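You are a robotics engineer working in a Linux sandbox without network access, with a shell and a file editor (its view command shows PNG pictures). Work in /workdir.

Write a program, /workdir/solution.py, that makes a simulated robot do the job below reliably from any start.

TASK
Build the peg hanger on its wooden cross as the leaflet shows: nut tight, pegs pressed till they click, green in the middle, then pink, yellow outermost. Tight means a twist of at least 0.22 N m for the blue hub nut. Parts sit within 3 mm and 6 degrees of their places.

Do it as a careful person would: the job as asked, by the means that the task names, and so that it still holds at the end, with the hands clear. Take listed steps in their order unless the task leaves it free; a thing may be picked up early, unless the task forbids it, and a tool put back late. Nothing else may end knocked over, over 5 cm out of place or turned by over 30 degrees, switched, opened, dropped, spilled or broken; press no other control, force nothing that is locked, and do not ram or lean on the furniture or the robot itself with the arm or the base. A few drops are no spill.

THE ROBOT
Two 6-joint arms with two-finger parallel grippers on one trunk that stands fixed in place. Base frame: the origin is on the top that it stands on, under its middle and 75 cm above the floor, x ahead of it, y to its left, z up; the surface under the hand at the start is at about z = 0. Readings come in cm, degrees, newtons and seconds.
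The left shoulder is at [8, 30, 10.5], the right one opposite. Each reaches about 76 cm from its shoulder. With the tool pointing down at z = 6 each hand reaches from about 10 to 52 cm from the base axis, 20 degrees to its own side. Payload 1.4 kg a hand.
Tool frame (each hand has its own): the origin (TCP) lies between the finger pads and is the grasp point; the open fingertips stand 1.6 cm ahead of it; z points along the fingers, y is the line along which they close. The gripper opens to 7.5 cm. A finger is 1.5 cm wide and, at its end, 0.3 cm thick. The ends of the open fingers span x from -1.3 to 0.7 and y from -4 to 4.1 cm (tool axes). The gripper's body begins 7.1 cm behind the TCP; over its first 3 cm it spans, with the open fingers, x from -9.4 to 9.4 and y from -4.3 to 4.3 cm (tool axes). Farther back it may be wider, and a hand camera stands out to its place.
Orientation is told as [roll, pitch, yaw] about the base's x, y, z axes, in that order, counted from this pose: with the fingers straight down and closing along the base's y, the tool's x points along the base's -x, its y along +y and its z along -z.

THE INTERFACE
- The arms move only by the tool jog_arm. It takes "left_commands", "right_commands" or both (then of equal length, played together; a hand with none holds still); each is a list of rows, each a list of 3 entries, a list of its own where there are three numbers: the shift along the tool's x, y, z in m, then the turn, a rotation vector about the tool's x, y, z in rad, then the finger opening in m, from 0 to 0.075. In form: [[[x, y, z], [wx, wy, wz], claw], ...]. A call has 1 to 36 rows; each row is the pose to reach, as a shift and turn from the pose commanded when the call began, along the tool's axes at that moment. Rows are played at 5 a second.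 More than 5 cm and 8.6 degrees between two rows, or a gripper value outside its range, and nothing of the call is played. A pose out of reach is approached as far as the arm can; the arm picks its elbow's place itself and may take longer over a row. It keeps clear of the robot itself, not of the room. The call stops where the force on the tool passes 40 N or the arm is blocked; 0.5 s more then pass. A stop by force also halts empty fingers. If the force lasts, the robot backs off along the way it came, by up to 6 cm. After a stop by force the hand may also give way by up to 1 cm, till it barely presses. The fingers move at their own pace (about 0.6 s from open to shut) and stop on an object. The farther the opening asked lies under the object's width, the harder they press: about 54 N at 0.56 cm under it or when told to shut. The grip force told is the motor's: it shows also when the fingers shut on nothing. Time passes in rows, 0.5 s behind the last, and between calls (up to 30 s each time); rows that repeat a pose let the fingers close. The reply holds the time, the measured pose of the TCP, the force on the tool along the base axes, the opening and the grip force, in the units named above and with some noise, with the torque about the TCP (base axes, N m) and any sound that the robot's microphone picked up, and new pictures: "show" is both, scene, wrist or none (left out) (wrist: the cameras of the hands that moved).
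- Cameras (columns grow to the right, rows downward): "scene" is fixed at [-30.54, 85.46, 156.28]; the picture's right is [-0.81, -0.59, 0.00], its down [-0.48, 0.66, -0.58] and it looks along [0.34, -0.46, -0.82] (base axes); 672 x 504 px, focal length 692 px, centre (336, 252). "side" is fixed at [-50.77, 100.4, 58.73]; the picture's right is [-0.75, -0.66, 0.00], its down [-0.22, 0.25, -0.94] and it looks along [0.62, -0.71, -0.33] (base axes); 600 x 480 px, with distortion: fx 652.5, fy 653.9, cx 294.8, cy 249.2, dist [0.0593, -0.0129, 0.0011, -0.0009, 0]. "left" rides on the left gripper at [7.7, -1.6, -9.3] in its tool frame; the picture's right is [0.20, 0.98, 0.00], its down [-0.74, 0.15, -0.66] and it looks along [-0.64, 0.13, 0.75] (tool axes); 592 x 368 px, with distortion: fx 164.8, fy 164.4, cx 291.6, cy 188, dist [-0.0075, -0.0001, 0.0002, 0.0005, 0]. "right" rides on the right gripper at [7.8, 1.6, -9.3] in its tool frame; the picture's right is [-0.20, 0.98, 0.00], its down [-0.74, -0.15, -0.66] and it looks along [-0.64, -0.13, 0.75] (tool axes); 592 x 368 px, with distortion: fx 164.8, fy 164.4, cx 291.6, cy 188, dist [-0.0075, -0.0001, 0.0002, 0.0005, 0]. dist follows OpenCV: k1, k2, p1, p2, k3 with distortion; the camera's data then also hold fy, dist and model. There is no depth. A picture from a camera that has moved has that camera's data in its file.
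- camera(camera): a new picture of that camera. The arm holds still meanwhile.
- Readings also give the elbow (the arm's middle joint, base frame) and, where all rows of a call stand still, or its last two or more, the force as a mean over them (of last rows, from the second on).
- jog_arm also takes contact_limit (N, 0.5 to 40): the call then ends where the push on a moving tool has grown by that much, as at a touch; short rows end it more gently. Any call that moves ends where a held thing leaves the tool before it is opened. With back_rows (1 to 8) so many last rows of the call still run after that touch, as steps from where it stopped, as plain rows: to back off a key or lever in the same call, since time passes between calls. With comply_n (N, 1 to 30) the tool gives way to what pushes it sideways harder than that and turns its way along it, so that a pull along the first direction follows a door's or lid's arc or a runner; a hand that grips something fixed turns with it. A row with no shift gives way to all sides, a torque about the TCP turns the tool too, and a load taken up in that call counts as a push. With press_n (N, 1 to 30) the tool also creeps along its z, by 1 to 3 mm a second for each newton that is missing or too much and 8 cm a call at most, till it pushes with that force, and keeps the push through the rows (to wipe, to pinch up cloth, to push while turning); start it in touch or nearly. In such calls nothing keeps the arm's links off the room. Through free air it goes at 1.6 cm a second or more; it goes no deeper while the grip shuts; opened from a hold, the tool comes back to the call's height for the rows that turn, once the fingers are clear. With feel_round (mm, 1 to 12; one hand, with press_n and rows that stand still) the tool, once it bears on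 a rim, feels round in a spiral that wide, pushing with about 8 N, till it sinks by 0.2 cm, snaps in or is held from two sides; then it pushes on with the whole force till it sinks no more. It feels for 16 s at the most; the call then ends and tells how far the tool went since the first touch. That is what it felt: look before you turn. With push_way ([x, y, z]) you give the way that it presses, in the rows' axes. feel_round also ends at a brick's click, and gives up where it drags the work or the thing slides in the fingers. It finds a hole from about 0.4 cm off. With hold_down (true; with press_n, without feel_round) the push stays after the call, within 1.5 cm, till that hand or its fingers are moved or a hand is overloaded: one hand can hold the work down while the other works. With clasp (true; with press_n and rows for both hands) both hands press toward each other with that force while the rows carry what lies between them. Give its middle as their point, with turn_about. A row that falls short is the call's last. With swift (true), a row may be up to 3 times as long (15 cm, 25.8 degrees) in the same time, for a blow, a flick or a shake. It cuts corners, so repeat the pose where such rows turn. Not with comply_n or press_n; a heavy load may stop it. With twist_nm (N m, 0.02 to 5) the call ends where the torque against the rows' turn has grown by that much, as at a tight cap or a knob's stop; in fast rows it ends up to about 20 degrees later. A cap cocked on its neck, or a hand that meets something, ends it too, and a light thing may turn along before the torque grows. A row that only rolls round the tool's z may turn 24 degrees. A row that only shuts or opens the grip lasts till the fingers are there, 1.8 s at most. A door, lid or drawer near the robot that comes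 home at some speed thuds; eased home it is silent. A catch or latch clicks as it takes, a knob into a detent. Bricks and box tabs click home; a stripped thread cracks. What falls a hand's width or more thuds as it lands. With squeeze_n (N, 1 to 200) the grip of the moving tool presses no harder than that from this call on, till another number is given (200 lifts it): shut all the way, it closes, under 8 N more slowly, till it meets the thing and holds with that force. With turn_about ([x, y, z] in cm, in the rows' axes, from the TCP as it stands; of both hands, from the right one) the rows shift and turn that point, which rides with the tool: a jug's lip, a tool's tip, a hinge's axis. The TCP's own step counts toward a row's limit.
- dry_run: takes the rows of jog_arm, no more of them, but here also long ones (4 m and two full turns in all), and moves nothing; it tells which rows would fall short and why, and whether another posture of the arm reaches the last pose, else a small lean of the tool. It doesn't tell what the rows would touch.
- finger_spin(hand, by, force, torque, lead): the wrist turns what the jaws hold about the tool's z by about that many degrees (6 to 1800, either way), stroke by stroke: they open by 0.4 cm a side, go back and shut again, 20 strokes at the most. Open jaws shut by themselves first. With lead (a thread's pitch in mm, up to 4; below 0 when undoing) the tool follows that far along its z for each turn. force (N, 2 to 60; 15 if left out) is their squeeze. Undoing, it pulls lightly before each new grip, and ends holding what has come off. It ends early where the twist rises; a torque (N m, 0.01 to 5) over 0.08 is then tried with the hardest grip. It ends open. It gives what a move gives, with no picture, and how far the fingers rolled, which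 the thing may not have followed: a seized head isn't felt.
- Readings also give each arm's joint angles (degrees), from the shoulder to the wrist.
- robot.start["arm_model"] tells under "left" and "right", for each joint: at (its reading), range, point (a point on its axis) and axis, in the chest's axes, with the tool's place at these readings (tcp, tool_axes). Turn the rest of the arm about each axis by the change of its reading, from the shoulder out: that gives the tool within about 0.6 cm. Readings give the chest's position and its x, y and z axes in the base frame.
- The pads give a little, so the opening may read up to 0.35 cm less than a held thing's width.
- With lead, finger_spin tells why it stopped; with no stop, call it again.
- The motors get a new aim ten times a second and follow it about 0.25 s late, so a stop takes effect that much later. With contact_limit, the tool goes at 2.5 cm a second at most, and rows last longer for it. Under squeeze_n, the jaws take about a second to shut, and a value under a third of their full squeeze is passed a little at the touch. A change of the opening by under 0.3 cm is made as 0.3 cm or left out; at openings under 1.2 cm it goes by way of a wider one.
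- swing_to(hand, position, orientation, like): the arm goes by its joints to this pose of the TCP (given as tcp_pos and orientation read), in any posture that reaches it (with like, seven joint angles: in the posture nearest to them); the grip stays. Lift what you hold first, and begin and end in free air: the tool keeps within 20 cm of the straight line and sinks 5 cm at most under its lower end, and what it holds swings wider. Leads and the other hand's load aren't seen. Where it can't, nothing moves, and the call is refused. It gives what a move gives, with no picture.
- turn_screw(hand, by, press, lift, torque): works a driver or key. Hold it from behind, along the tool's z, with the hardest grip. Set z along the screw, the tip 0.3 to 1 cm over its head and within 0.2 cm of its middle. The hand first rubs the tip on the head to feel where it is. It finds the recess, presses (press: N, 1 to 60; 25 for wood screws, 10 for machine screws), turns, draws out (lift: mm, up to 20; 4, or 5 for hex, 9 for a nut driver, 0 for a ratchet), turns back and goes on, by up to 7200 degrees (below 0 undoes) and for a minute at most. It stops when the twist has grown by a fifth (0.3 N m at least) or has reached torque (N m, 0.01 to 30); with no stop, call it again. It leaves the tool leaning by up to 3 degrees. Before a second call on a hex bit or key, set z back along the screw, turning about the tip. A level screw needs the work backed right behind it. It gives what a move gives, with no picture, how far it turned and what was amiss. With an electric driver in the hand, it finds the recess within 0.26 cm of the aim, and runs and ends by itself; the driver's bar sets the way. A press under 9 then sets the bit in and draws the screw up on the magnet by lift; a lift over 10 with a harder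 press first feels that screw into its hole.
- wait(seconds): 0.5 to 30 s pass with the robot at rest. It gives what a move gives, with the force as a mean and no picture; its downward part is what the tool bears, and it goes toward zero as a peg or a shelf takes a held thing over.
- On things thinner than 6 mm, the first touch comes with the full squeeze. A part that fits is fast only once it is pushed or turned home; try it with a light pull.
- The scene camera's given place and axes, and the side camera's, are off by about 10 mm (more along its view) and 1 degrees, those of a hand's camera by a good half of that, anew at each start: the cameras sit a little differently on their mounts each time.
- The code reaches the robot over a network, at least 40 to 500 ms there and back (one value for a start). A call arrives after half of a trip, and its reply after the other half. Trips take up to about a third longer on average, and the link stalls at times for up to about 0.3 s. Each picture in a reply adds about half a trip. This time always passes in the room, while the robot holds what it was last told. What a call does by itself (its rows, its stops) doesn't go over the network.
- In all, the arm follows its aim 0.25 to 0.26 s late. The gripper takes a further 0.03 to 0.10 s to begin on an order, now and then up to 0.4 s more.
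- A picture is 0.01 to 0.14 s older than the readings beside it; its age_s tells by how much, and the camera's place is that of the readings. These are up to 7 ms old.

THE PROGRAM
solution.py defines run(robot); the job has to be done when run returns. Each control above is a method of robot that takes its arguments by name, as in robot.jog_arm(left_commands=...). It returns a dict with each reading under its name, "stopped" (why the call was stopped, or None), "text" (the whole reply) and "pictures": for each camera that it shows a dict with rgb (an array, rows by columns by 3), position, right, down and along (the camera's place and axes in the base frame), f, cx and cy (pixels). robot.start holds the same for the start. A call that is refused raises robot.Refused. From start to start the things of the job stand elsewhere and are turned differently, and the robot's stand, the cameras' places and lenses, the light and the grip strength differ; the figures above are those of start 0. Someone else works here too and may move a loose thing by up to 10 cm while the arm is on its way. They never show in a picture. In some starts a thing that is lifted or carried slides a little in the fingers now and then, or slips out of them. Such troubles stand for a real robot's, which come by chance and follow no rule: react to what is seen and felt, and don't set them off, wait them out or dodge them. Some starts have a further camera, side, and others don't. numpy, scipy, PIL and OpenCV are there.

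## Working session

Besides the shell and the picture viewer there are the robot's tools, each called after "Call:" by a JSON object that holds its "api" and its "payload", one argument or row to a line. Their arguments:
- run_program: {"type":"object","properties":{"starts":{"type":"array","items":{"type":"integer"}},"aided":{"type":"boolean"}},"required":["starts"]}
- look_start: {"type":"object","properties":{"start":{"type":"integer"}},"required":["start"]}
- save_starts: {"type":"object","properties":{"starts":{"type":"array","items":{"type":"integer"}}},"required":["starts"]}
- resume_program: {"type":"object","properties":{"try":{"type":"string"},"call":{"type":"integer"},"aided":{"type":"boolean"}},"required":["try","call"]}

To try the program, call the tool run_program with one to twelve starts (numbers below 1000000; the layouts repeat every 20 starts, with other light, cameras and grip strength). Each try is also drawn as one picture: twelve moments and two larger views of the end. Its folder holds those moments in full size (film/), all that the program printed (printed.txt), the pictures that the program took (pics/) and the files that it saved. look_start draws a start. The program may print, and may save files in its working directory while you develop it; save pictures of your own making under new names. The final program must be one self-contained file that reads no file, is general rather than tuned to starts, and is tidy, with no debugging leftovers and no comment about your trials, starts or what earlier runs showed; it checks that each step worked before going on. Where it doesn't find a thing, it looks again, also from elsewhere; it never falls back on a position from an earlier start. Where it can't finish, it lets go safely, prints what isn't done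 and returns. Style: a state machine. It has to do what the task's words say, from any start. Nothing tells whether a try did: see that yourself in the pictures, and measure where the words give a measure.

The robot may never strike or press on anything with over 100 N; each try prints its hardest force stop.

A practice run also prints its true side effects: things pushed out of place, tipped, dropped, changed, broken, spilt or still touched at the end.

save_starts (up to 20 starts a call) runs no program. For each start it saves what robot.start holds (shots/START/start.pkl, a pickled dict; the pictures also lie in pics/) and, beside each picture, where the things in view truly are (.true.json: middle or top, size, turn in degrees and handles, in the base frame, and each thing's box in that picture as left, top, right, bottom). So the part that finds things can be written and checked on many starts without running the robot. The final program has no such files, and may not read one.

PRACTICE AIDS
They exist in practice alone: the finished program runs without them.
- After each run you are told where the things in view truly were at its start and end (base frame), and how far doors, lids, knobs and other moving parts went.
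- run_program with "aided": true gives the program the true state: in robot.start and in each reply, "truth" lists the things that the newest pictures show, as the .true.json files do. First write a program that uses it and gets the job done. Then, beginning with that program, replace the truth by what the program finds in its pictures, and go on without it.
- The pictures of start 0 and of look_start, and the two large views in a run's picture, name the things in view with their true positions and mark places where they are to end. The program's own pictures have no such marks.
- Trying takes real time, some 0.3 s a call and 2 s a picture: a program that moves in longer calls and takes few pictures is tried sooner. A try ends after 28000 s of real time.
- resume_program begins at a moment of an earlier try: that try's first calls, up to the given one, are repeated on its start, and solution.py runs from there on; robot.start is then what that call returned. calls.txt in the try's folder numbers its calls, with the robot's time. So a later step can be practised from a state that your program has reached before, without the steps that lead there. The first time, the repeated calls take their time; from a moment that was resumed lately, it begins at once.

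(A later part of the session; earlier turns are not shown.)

View /workdir/v/a.png

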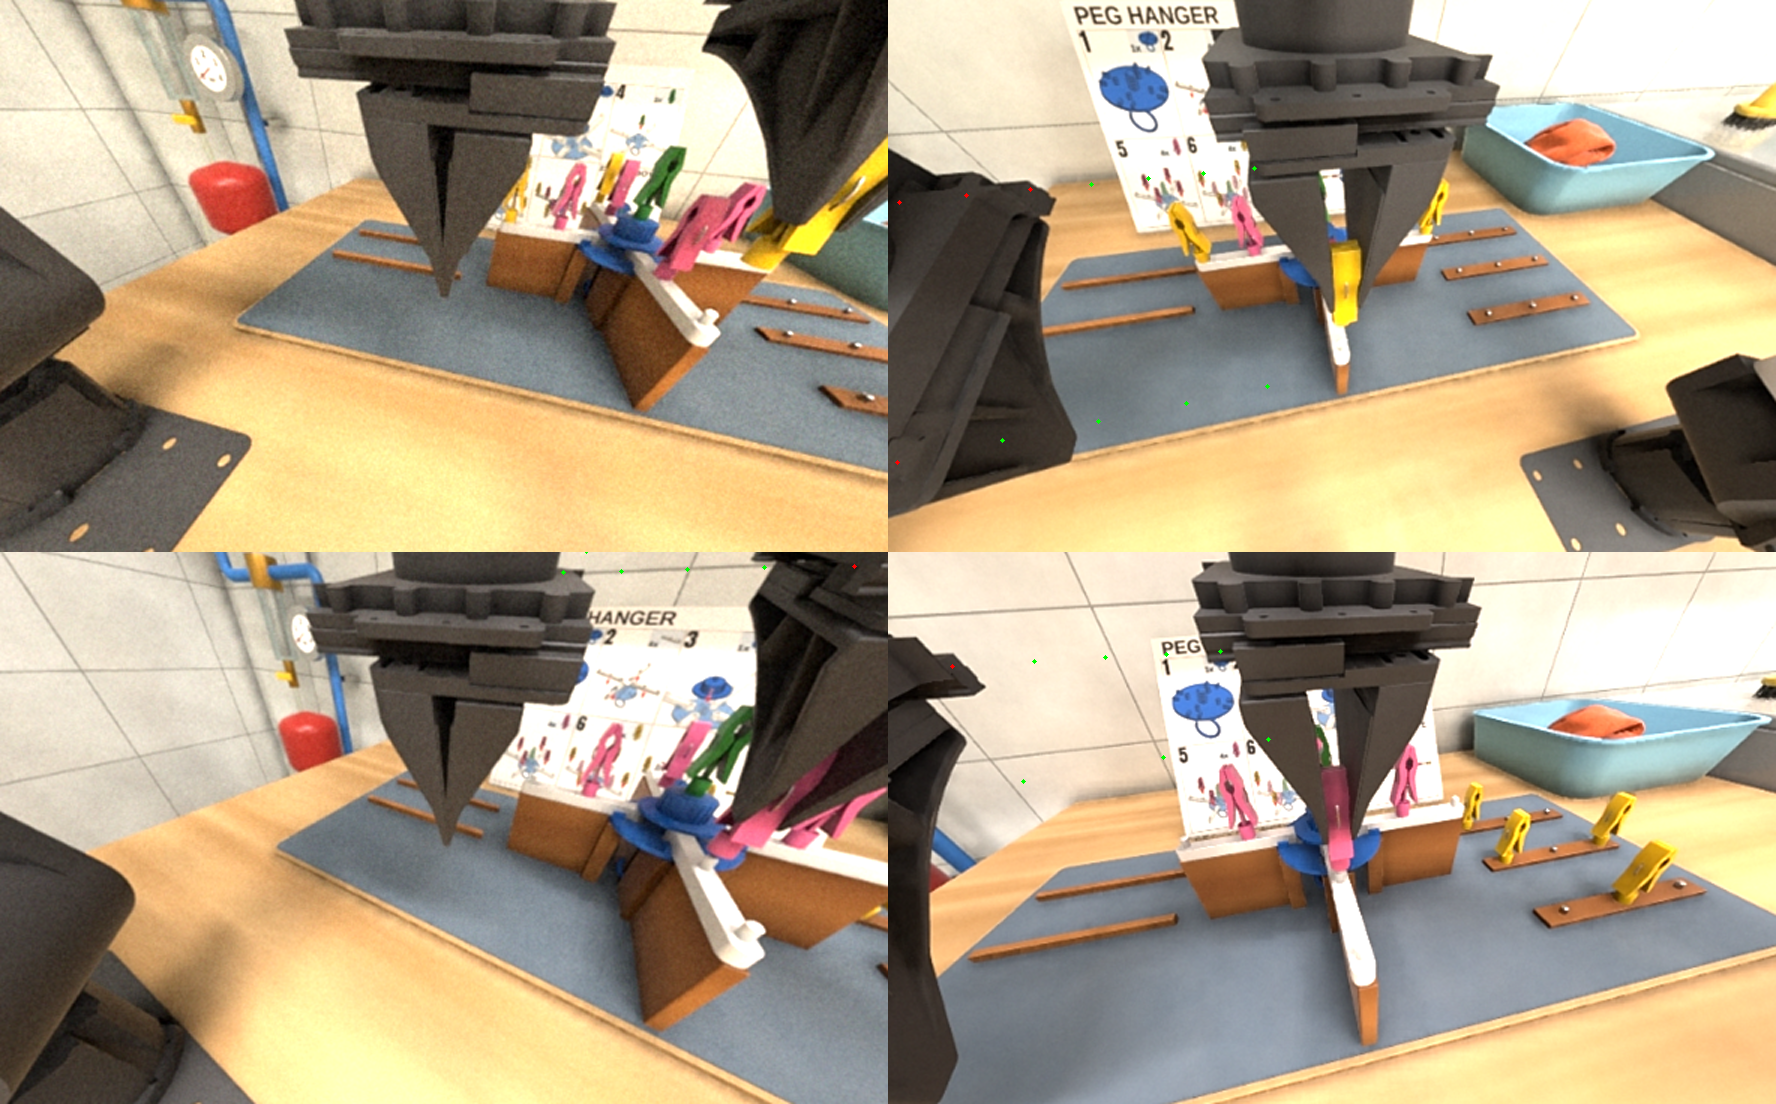

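```bash
cd /workdir && wc -l src/*.py && cat src/00_head.py src/10_geom.py src/15_models.py src/20_kin.py
```

```text
    15 src/00_head.py
   191 src/10_geom.py
    75 src/15_models.py
   122 src/20_kin.py
   143 src/25_kinds.py
   203 src/30_vision.py
   190 src/35_find.py
   335 src/40_hand.py
   139 src/45_cell.py
   108 src/50_plan.py
   445 src/60_build.py
  1966 total
"""Builds the peg hanger on its wooden cross.

Both hand cameras locate themselves by the board in every picture; the parts are found by
their colours and measured by their outlines. One hand works while the other one watches.
"""
import contextlib
import enum
import functools
import itertools
from dataclasses import dataclass

import cv2
import numpy as np
from scipy import ndimage, optimize
from scipy.spatial.transform import Rotation
# ---------------------------------------------------------------------------
# Poses (4 x 4 matrices, centimetres)
# ---------------------------------------------------------------------------
EX, EY, EZ = np.eye(3)
TOOL_DOWN = np.diag([-1.0, 1.0, -1.0])


def unit(v):
    return v / np.linalg.norm(v, axis=-1, keepdims=True)


def batches(rows, size):
    return (rows[k:k + size] for k in range(0, len(rows), size))


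def rot(axis, degrees):
    return Rotation.from_rotvec(unit(np.asarray(axis, float)) * np.radians(degrees)).as_matrix()


def pose(position=(0, 0, 0), turn=None):
    out = np.eye(4)
    out[:3, 3] = position
    if turn is not None:
        out[:3, :3] = turn
    return out


def inverse(a):
    return pose(-a[:3, :3].T @ a[:3, 3], a[:3, :3].T)


def apply(a, points):
    return np.asarray(points, float) @ a[:3, :3].T + a[:3, 3]


def from_twist(x):
    return pose(x[:3], Rotation.from_rotvec(x[3:]).as_matrix())


def to_twist(a):
    return np.r_[a[:3, 3], Rotation.from_matrix(a[:3, :3]).as_rotvec()]


def turned(a, point, axis, degrees):
    """A pose turned about an axis through a point, both in the outer frame."""
    return pose(point, rot(axis, degrees)) @ pose(-np.asarray(point, float)) @ a


def shifted(a, shift):
    """One pose, or a stack of them, moved along the outer frame's axes."""
    return pose(shift) @ a


def gap(a, b):
    """Distance (cm) and angle (degrees) between two poses."""
    x = to_twist(inverse(a) @ b)
    return np.linalg.norm(x[:3]), np.degrees(np.linalg.norm(x[3:]))


def angle(u, v):
    return np.degrees(np.arccos(np.clip(unit(u) @ unit(v), -1, 1)))


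def heading(v):
    return np.degrees(np.arctan2(v[1], v[0]))


def wrap(degrees):
    return (degrees + 180) % 360 - 180


def spread(cm, degrees):
    """Information matrix of a pose that is known this well along and about its own axes."""
    return np.diag(1 / np.r_[np.ones(3) * cm, np.ones(3) * np.radians(degrees)] ** 2)


# ---------------------------------------------------------------------------
# Shapes: unions of convex solids
# ---------------------------------------------------------------------------
TABLE, MAT, WOOD, BLUE, WHITE, PINK, YELLOW, GREEN, DARK, OTHER = range(10)


def loft(lower, upper, colour, traced=True):
    """Convex solid between two polygons; only traced solids lend their outline to a fit."""
    return np.asarray(lower, float), np.asarray(upper, float), colour, traced


def prism(outline, z0, z1, colour, traced=True):
    outline = np.asarray(outline, float)
    one = np.ones((len(outline), 1))
    return loft(np.hstack([outline, z0 * one]), np.hstack([outline, z1 * one]), colour, traced)


def box(x0, x1, y0, y1, z0, z1, colour, traced=True):
    return prism([(x0, y0), (x1, y0), (x1, y1), (x0, y1)], z0, z1, colour, traced)


def arc(x, y, radius, start=0, sweep=360, n=12):
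    a = np.radians(start + np.linspace(0, sweep, n, endpoint=sweep < 360))
    return np.c_[x + radius * np.cos(a), y + radius * np.sin(a)]


def rounded(x0, x1, y0, y1, r):
    return np.vstack([arc(x1 - r, y1 - r, r, 0, 90, 4), arc(x0 + r, y1 - r, r, 90, 90, 4),
                      arc(x0 + r, y0 + r, r, 180, 90, 4), arc(x1 - r, y0 + r, r, 270, 90, 4)])


def cylinder(radius, z0, z1, colour, x=0, n=12, traced=True):
    return prism(arc(x, 0, radius, n=n), z0, z1, colour, traced)


def moved(solid, a):
    return (apply(a, solid[0]), apply(a, solid[1])) + solid[2:]


class Shape:
    """Convex solids as planes (for rays) and as points along their edges."""

    def __init__(self, solids, spacing=0.2):
        corners, normals, offsets, first, edges = [], [], [], [], []
        for index, (lower, upper, _, traced) in enumerate(solids):
            n, v, f = len(lower), len(corners), len(normals)
            middle = (lower.mean(0) + upper.mean(0)) / 2
            faces = np.concatenate([[lower[[0, n // 3, 2 * n // 3]], upper[[0, n // 3, 2 * n // 3]]],
                                    np.stack([lower, np.roll(lower, -1, 0), upper], 1)])
            outward = unit(np.cross(faces[:, 1] - faces[:, 0], faces[:, 2] - faces[:, 0]))
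            outward *= np.sign((outward * (faces[:, 0] - middle)).sum(1))[:, None]
            normals += list(outward)
            offsets += list((outward * faces[:, 0]).sum(1))
            corners += list(lower) + list(upper)
            first.append(f)
            for k in range(n if traced else 0):
                j, side = (k + 1) % n, f + 2 + k
                edges += [(v + k, v + j, f, side, index), (v + n + k, v + n + j, f + 1, side, index),
                          (v + j, v + n + j, side, f + 2 + j, index)]
        self.corners, self.normals, self.offsets = np.array(corners), np.array(normals), np.array(offsets)
        self.first = np.array(first)
        self.colours = np.array([s[2] for s in solids])
        self.middle = (self.corners.min(0) + self.corners.max(0)) / 2
        self.radius = np.linalg.norm(self.corners - self.middle, axis=1).max()
        edges = np.array(edges, int).reshape(-1, 5)
        span = self.corners[edges[:, 1]] - self.corners[edges[:, 0]]
        counts = np.maximum(1, np.round(np.linalg.norm(span, axis=1) / spacing)).astype(int)
        self.edges = np.repeat(edges, counts, axis=0)
        self.share = np.concatenate([(np.arange(c) + 0.5) / c for c in counts] or [np.zeros(0)])
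        span = np.repeat(span, counts, axis=0)
        self.points = self.corners[self.edges[:, 0]] + self.share[:, None] * span
        self.tangents = unit(span)

    def cast(self, origin, rays):
        """Distance along each unit ray to the first solid (inf for a miss), and that solid."""
        distance, solid = np.full(len(rays), np.inf), np.zeros(len(rays), int)
        to_middle = self.middle - origin
        along = rays @ to_middle
        near = np.flatnonzero(to_middle @ to_middle - np.maximum(along, 0) ** 2 < self.radius ** 2)
        for some in batches(near, 3000):
            slope = (rays[some] @ self.normals.T).astype(np.float32)
            slope[slope == 0] = 1e-9
            t = (self.offsets - self.normals @ origin).astype(np.float32) / slope
            enter = np.maximum.reduceat(np.where(slope < 0, t, -np.inf), self.first, axis=1)
            leave = np.minimum.reduceat(np.where(slope > 0, t, np.inf), self.first, axis=1)
            enter[(enter >= leave) | (enter <= 0)] = np.inf
            distance[some], solid[some] = enter.min(1), enter.argmin(1)
        return distance, solid


def block(x0, x1, y0, y1, z0, z1, place=np.eye(4), corner=0):
    """A box to keep clear of: pose, half sizes and the radius of its upright corners."""
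    middle = (x0 + x1) / 2, (y0 + y1) / 2, (z0 + z1) / 2
    return place @ pose(middle), (x1 - middle[0], y1 - middle[1], z1 - middle[2], corner)


def drum(radius, z0, z1, x=0):
    return block(x - radius, x + radius, -radius, radius, z0, z1, corner=radius)


class Obstacles:
    def __init__(self, blocks):
        back = np.array([inverse(place) for place, _ in blocks], np.float32)
        sizes = np.array([size for _, size in blocks], np.float32).T
        self.axes, self.shifts = back[:, :3, :3].transpose(1, 2, 0), back[:, :3, 3].T[:, None]
        self.corners = sizes[3]
        self.cores = (sizes[:3] - np.outer((1, 1, 0), self.corners)).astype(np.float32)[:, None]

    def distance(self, points):
        """Distance of each point from the nearest block; 0 inside one."""
        flat, out = points.reshape(-1, 3).astype(np.float32), []
        for some in batches(flat, 1000):
            x, y, z = np.maximum(np.abs(some @ self.axes + self.shifts) - self.cores, 0)
            out.append((np.maximum(np.sqrt(x * x + y * y) - self.corners, 0) ** 2 + z * z).min(1))
        return np.sqrt(np.concatenate(out)).reshape(points.shape[:-1])
# ---------------------------------------------------------------------------
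# The kit and its surroundings. The board's frame is the program's world:
# origin on the table under the hub, x toward the leaflet, z up.
# ---------------------------------------------------------------------------
MAT_TOP, HUB_TOP, BOLT_TOP, PIN_RADIUS, STUD = 0.8, 8.3, 10.6, 2.4, 0.9
BAR_WIDTH, BAR_TOP, ARM_STUDS = 1.2, 1.1, {PINK: 4.4, YELLOW: 9.4}
NUT_WIDTH, FLANGE_WIDTH, NUT_TOP, PITCH = 3.4, 5.8, 2.1, 0.2
PEG_THICKNESS, PEG_HEAD_WIDTH = 1.3, 1.55
QUARTERS = [pose(turn=rot(EZ, 90 * k)) for k in range(4)]
ON_EDGE = pose(turn=rot(EX, 90))

RACKS = [(x - 0.87, x + 0.87, -32.97, -17.03, MAT_TOP, 1.38) for x in (-7.5, -0.5, 6.5)]
RAILS = [(x - 0.36, x + 0.36, 16.04, 33.47, MAT_TOP, 1.7) for x in (0, 7)]
FIN, POST = (4.7, 12.77, -0.47, 0.47, MAT_TOP, 8.27), (3.2, 4.67, -1.16, 1.16, MAT_TOP, 7.8)
LUGS = [(3.5, 4.4, y, y + 0.3, HUB_TOP, 8.9) for y in (-1.05, 0.75)]
BOARD = Shape([prism(rounded(-13.09, 13.09, -35.6, 35.6, 1.0), 0.76, 0.77, MAT)]
              + [moved(box(*size, WOOD), q) for q in QUARTERS for size in (FIN, POST)]
              + [box(*size, WOOD) for size in RACKS + RAILS], 0.3)
ROOM = Shape([box(-28, 38, -58, 48, -1, 0, TABLE, False), box(8, 38, -68.5, -37.2, 0, 11, OTHER, False),
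              loft([(17, -24.7, 0), (36, -24.7, 0), (36, 17.7, 0), (17, 17.7, 0)],
                   [(34, -24.7, 29), (36, -24.7, 29), (36, 17.7, 29), (34, 17.7, 29)], OTHER, False)])
GROUND = [block(-60, 60, -90, 90, -5, 0), block(-13.5, 13.5, -36, 36, -1, MAT_TOP)]
FURNITURE = ([block(38, 60, -90, 90, 0, 90), block(8, 38, -68.5, -37.2, 0, 11), drum(4.7, 0, HUB_TOP),
              block(0, 15, -24.7, 17.7, 0, 33.6, pose((17, 0, 0), rot(EY, 30.4)))]
             + [block(*size, q) for q in QUARTERS for size in [FIN] + LUGS]
             + [block(*size) for size in RACKS + RAILS])

MAST = [drum(6.5, 0, 12), block(-40, 2.5, -3, 3, 0, 90)]  # in the robot's frame

# An arm's frame lies under its eye, x along the bar; nut and peg stand on their origins.
HUB = Shape([cylinder(4.6, 7.93, 8.31, BLUE, n=36), cylinder(0.65, HUB_TOP, 10.58, BLUE, n=8)]
            + [moved(box(*size, BLUE, False), q) for q in QUARTERS for size in LUGS], 0.2)
ARM = Shape([cylinder(0.78, 0.04, 1.13, WHITE, n=16),
             prism(np.vstack([[(0, 0.58), (0, -0.58)], arc(9.75, 0, 0.58, -90, 180, 7)]), 0.04, 1.08, WHITE)]
            + [cylinder(0.29, 1.08, 1.97, WHITE, x, 8) for x in ARM_STUDS.values()], 0.12)
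NUT = Shape([cylinder(2.9, 0.04, 0.34, BLUE, n=28), cylinder(1.66, 0.34, 2.05, BLUE, n=20),
             cylinder(0.28, 2.05, 2.99, BLUE, n=8)], 0.15)
PEG_OUTLINES = [[(-0.34, 6.21), (-0.77, 4.82), (-0.63, 3.62), (0.63, 3.62), (0.77, 4.82), (0.34, 6.21)]] + [
    [(side * 0.63, 3.62), (side * 1.08, 1.34), (side * 0.85, 1.31), (0, 3.62)] for side in (1, -1)]
PEGS = {c: Shape([cylinder(0.6, 0.01, 1.27, c), box(-0.12, 0.12, -0.3, 0.3, 1.27, 3.3, c, False)]
                 + [moved(prism(outline, -0.63, 0.63, c), ON_EDGE) for outline in PEG_OUTLINES], 0.12)
        for c in (GREEN, PINK, YELLOW)}

# Cross-sections of a finger in the tool's frame: z, x from and to, y from and to beyond the pad.
FINGER = np.array([(1.6, -0.48, 0.7, 0, 0.2), (0.7, -1.38, 0.7, 0, 0.4), (-0.5, -2.31, 0.7, 0.02, 0.54),
                   (-3.0, -4.59, 0.75, 0.19, 1.45), (-5.0, -6.19, 0.8, 0.28, 2.27),
                   (-6.1, -7.0, 0.8, 0.35, 2.35)])
LINKS = [Shape([solid]) for solid in (
    cylinder(3.9, -11, 0, OTHER, traced=False),
    moved(prism(rounded(-3.1, 3.1, -3.1, 30, 3), -3.6, 3.6, OTHER, False), ON_EDGE),
    box(-10, 4, -4, 4, -4, 28, OTHER, False), box(-4, 4, -4, 4, -4, 11, OTHER, False))]


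@functools.lru_cache(32)
def gripper_shape(width):
    solids = [box(-9, 0.8, -5.2, 5.2, -20, -5.9, DARK, False)]
    for side in (1, -1):
        rings = [[(x, side * (width / 2 + y), z) for x, y in ((x0, y0), (x1, y0), (x1, y1), (x0, y1))]
                 for z, x0, x1, y0, y1 in FINGER]
        solids += [loft(rings[k], rings[k + 1], DARK, k < 4) for k in range(5)]
    return Shape(solids, 0.1)


@functools.lru_cache(32)
def gripper_balls(width):
    """Balls (x, y, z, radius in the tool's frame) that cover fingers, body and wrist."""
    balls = []
    for z in (1.5, 0.9, 0.2, -0.6, -1.5, -2.5, -3.7, -5.0):
        x0, x1, y0, y1 = (np.interp(-z, -FINGER[:, 0], FINGER[:, k]) for k in range(1, 5))
        r = (y1 - y0) / 2
        for x in np.linspace(x0 + r, x1 - r, 2 + int((x1 - x0) / (0.7 + 2 * r))):
            balls += [(x, side * (width / 2 + y0 + r), z, r) for side in (1, -1)]
    reach = max(3.4, width / 2 + 1.2)
    balls += [(x, y, -7.6, 1.9) for x in np.linspace(-7.8, -0.7, 4) for y in np.linspace(-reach, reach, 4)]
    return np.array(balls + [(-CRANK, 0, z, 3.8) for z in (-11.0, -14.0, -17.0)])
# ---------------------------------------------------------------------------
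# Kinematics of one arm, in the frame of its shoulder's swing axis
# ---------------------------------------------------------------------------
SHOULDER_OFFSET, UPPER_ARM, FOREARM, FOREARM_OFFSET = 2.0, 26.4, 24.5, 6.0
WRIST, HAND, CRANK = 7.39, 16.64, 4.41
JOINT_AXES = np.array([EZ, EY, EY, EY, -EX, EZ])
JOINT_SKEWS = [np.pad(np.cross(np.eye(3), axis), (0, 1)) for axis in JOINT_AXES]
JOINT_OFFSETS = np.array([(0, 0, 0), (SHOULDER_OFFSET, 0, 0), (0, 0, UPPER_ARM),
                          (-FOREARM_OFFSET, 0, FOREARM), (0, 0, WRIST), (0, 0, 0)])
JOINT_LOW = np.array([-140, -80, 29, -86, -80, -115])
JOINT_HIGH = np.array([140, 110, 160, 87, 80, 115])
JOINT_STIFFNESS = np.array([80, 80, 80, 10, 10, 10])  # N m per radian


def joints_for(tools):
    """Joint angles (degrees) of one tool pose or of a stack of them; NaN where out of reach."""
    x, z = tools[..., :3, 0], tools[..., :3, 2]
    wrist = tools[..., :3, 3] - HAND * z - CRANK * x
    swing = np.arctan2(wrist[..., 1], wrist[..., 0])
    out = np.stack([np.cos(swing), np.sin(swing), 0 * swing], -1)
    pitch = np.arctan2((z * out).sum(-1), z[..., 2]) % (2 * np.pi)
    r = np.hypot(wrist[..., 0], wrist[..., 1]) - SHOULDER_OFFSET - WRIST * np.sin(pitch)
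    h = wrist[..., 2] - WRIST * np.cos(pitch)
    fore = np.hypot(FOREARM, FOREARM_OFFSET)
    cosine = (r * r + h * h - UPPER_ARM ** 2 - fore ** 2) / (2 * UPPER_ARM * fore)
    bend = np.where(np.abs(cosine) < 1, np.arccos(np.clip(cosine, -1, 1)), np.nan)
    shoulder = np.arctan2(r, h) - np.arctan2(fore * np.sin(bend), UPPER_ARM + fore * np.cos(bend))
    elbow = bend + np.arctan2(FOREARM_OFFSET, FOREARM)
    sideways = np.arcsin(np.clip((z * np.cross(EZ, out)).sum(-1), -1, 1))
    zero = np.cos(pitch)[..., None] * out - np.sin(pitch)[..., None] * EZ
    roll = np.arctan2((x * np.cross(z, zero)).sum(-1), (x * zero).sum(-1))
    return np.degrees(np.stack([swing, shoulder, elbow, pitch - shoulder - elbow, sideways, roll], -1))


def leeway(joints):
    """Degrees that the tightest joint has left; negative where a pose is out of reach."""
    return np.nan_to_num(np.minimum(joints - JOINT_LOW, JOINT_HIGH - joints).min(-1), nan=-99)


def chain(joints):
    """Frames of the six joints and of the tool, for one set of angles or for a stack."""
    frame, frames = np.eye(4), []
    for k in range(6):
        a, skew = np.radians(joints[..., k, None, None]), JOINT_SKEWS[k]
        frame = frame @ (pose(JOINT_OFFSETS[k]) + np.sin(a) * skew + (1 - np.cos(a)) * (skew @ skew))
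        frames.append(frame)
    return frames + [frame @ pose((CRANK, 0, HAND))]


def flex(joints, point):
    """Degrees by which the joints have to be told farther, per newton, to push straight down.

    `point`, in the tool's frame, is where the push acts.
    """
    frames = chain(joints)
    at = frames[6][..., :3, :3] @ point + frames[6][..., :3, 3]
    levers = [(np.cross(EZ, at - f[..., :3, 3]) * (f[..., :3, :3] @ axis)).sum(-1) for f, axis in zip(frames, JOINT_AXES)]
    return np.degrees(np.stack(levers, -1) / 100 / JOINT_STIFFNESS)


def gravity_torques(joints):
    """About what each joint bears of the arm's own weight (N m)."""
    frames = chain(joints)
    at = np.stack([f[..., :3, 3] for f in frames], -2)
    weights = [(1, 0.12, (at[..., 1, :] + at[..., 2, :]) / 2), (2, 0.10, (at[..., 2, :] + at[..., 3, :]) / 2),
               (3, 0.085, at[..., 4, :]), (5, 0.07, at[..., 5, :] + 7 * frames[5][..., :3, 2])]
    return np.stack([sum(w * (np.cross(EZ, p - at[..., k, :]) * (frames[k][..., :3, :3] @ JOINT_AXES[k])).sum(-1)
                         for link, w, p in weights if link >= k) for k in range(6)], -1)


class Calibration:
    """Kalman filter for where the tool truly is, in the board's frame, at given joint readings.

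    Its state: six joint offsets, six joint compliances, and small poses of base and tool.
    """
    DOUBT = np.r_[[1.5, 1.5, 1.5, 2.0, 2.5, 2.0], [0.0, 0.2, 0.3, 1.0, 3.0, 0.0],
                  [3.0, 3.0, 0.2], np.radians([0.7, 0.9, 3.0]), [0.15] * 3, np.radians([0.4] * 3)]
    PLAY = np.r_[[0.07] * 3, np.radians([0.15, 0.15, 0.25])]

    def __init__(self, base, joints):
        """The readings are taken to be right within millimetres in position, but not in angle."""
        self.origin = base
        self.state, self.doubt = np.zeros(24), np.diag(self.DOUBT ** 2)
        slope = self._slope(joints)[:3]
        slope[:, 12:18] = 0
        gain = self.doubt @ slope.T @ np.linalg.inv(slope @ self.doubt @ slope.T + np.eye(3) * 0.5 ** 2)
        self.doubt = self.doubt - gain @ slope @ self.doubt

    def base(self, state=None):
        return self.origin @ from_twist((self.state if state is None else state)[12:18])

    def frames(self, joints, state=None):
        x = self.state if state is None else state
        frames = [self.base(x) @ f for f in chain(joints + x[:6] + x[6:12] * gravity_torques(joints))]
        return frames[:6] + [frames[6] @ from_twist(x[18:])]

    def tool(self, joints, state=None):
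        return self.frames(joints, state)[6]

    def joints(self, tools):
        """The joint readings at which the tool has these true poses."""
        joints = free = joints_for(inverse(self.base()) @ tools @ inverse(from_twist(self.state[18:]))) - self.state[:6]
        for _ in range(2):
            joints = free - self.state[6:12] * gravity_torques(np.nan_to_num(joints))
        return joints

    def _slope(self, joints):
        back = inverse(self.tool(joints))
        return np.array([to_twist(back @ self.tool(joints, self.state + d)) for d in np.eye(24) * 1e-4]).T * 1e4

    def info(self, joints):
        """How well the tool's pose is known at these readings, about its own axes."""
        slope = self._slope(joints)
        return np.linalg.inv(slope @ self.doubt @ slope.T + np.diag(self.PLAY ** 2))

    def learn(self, joints, seen, info):
        """Take in a fit of the tool's pose that had this filter's own forecast as its prior."""
        forecast = self.info(joints)
        gain = self.doubt @ self._slope(joints).T @ forecast
        self.state = self.state + gain @ to_twist(inverse(self.tool(joints)) @ seen)
        self.doubt = (self.doubt - gain @ (np.linalg.inv(forecast) - np.linalg.inv(info)) @ gain.T
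                      + np.diag((0.004 * self.DOUBT) ** 2))
```

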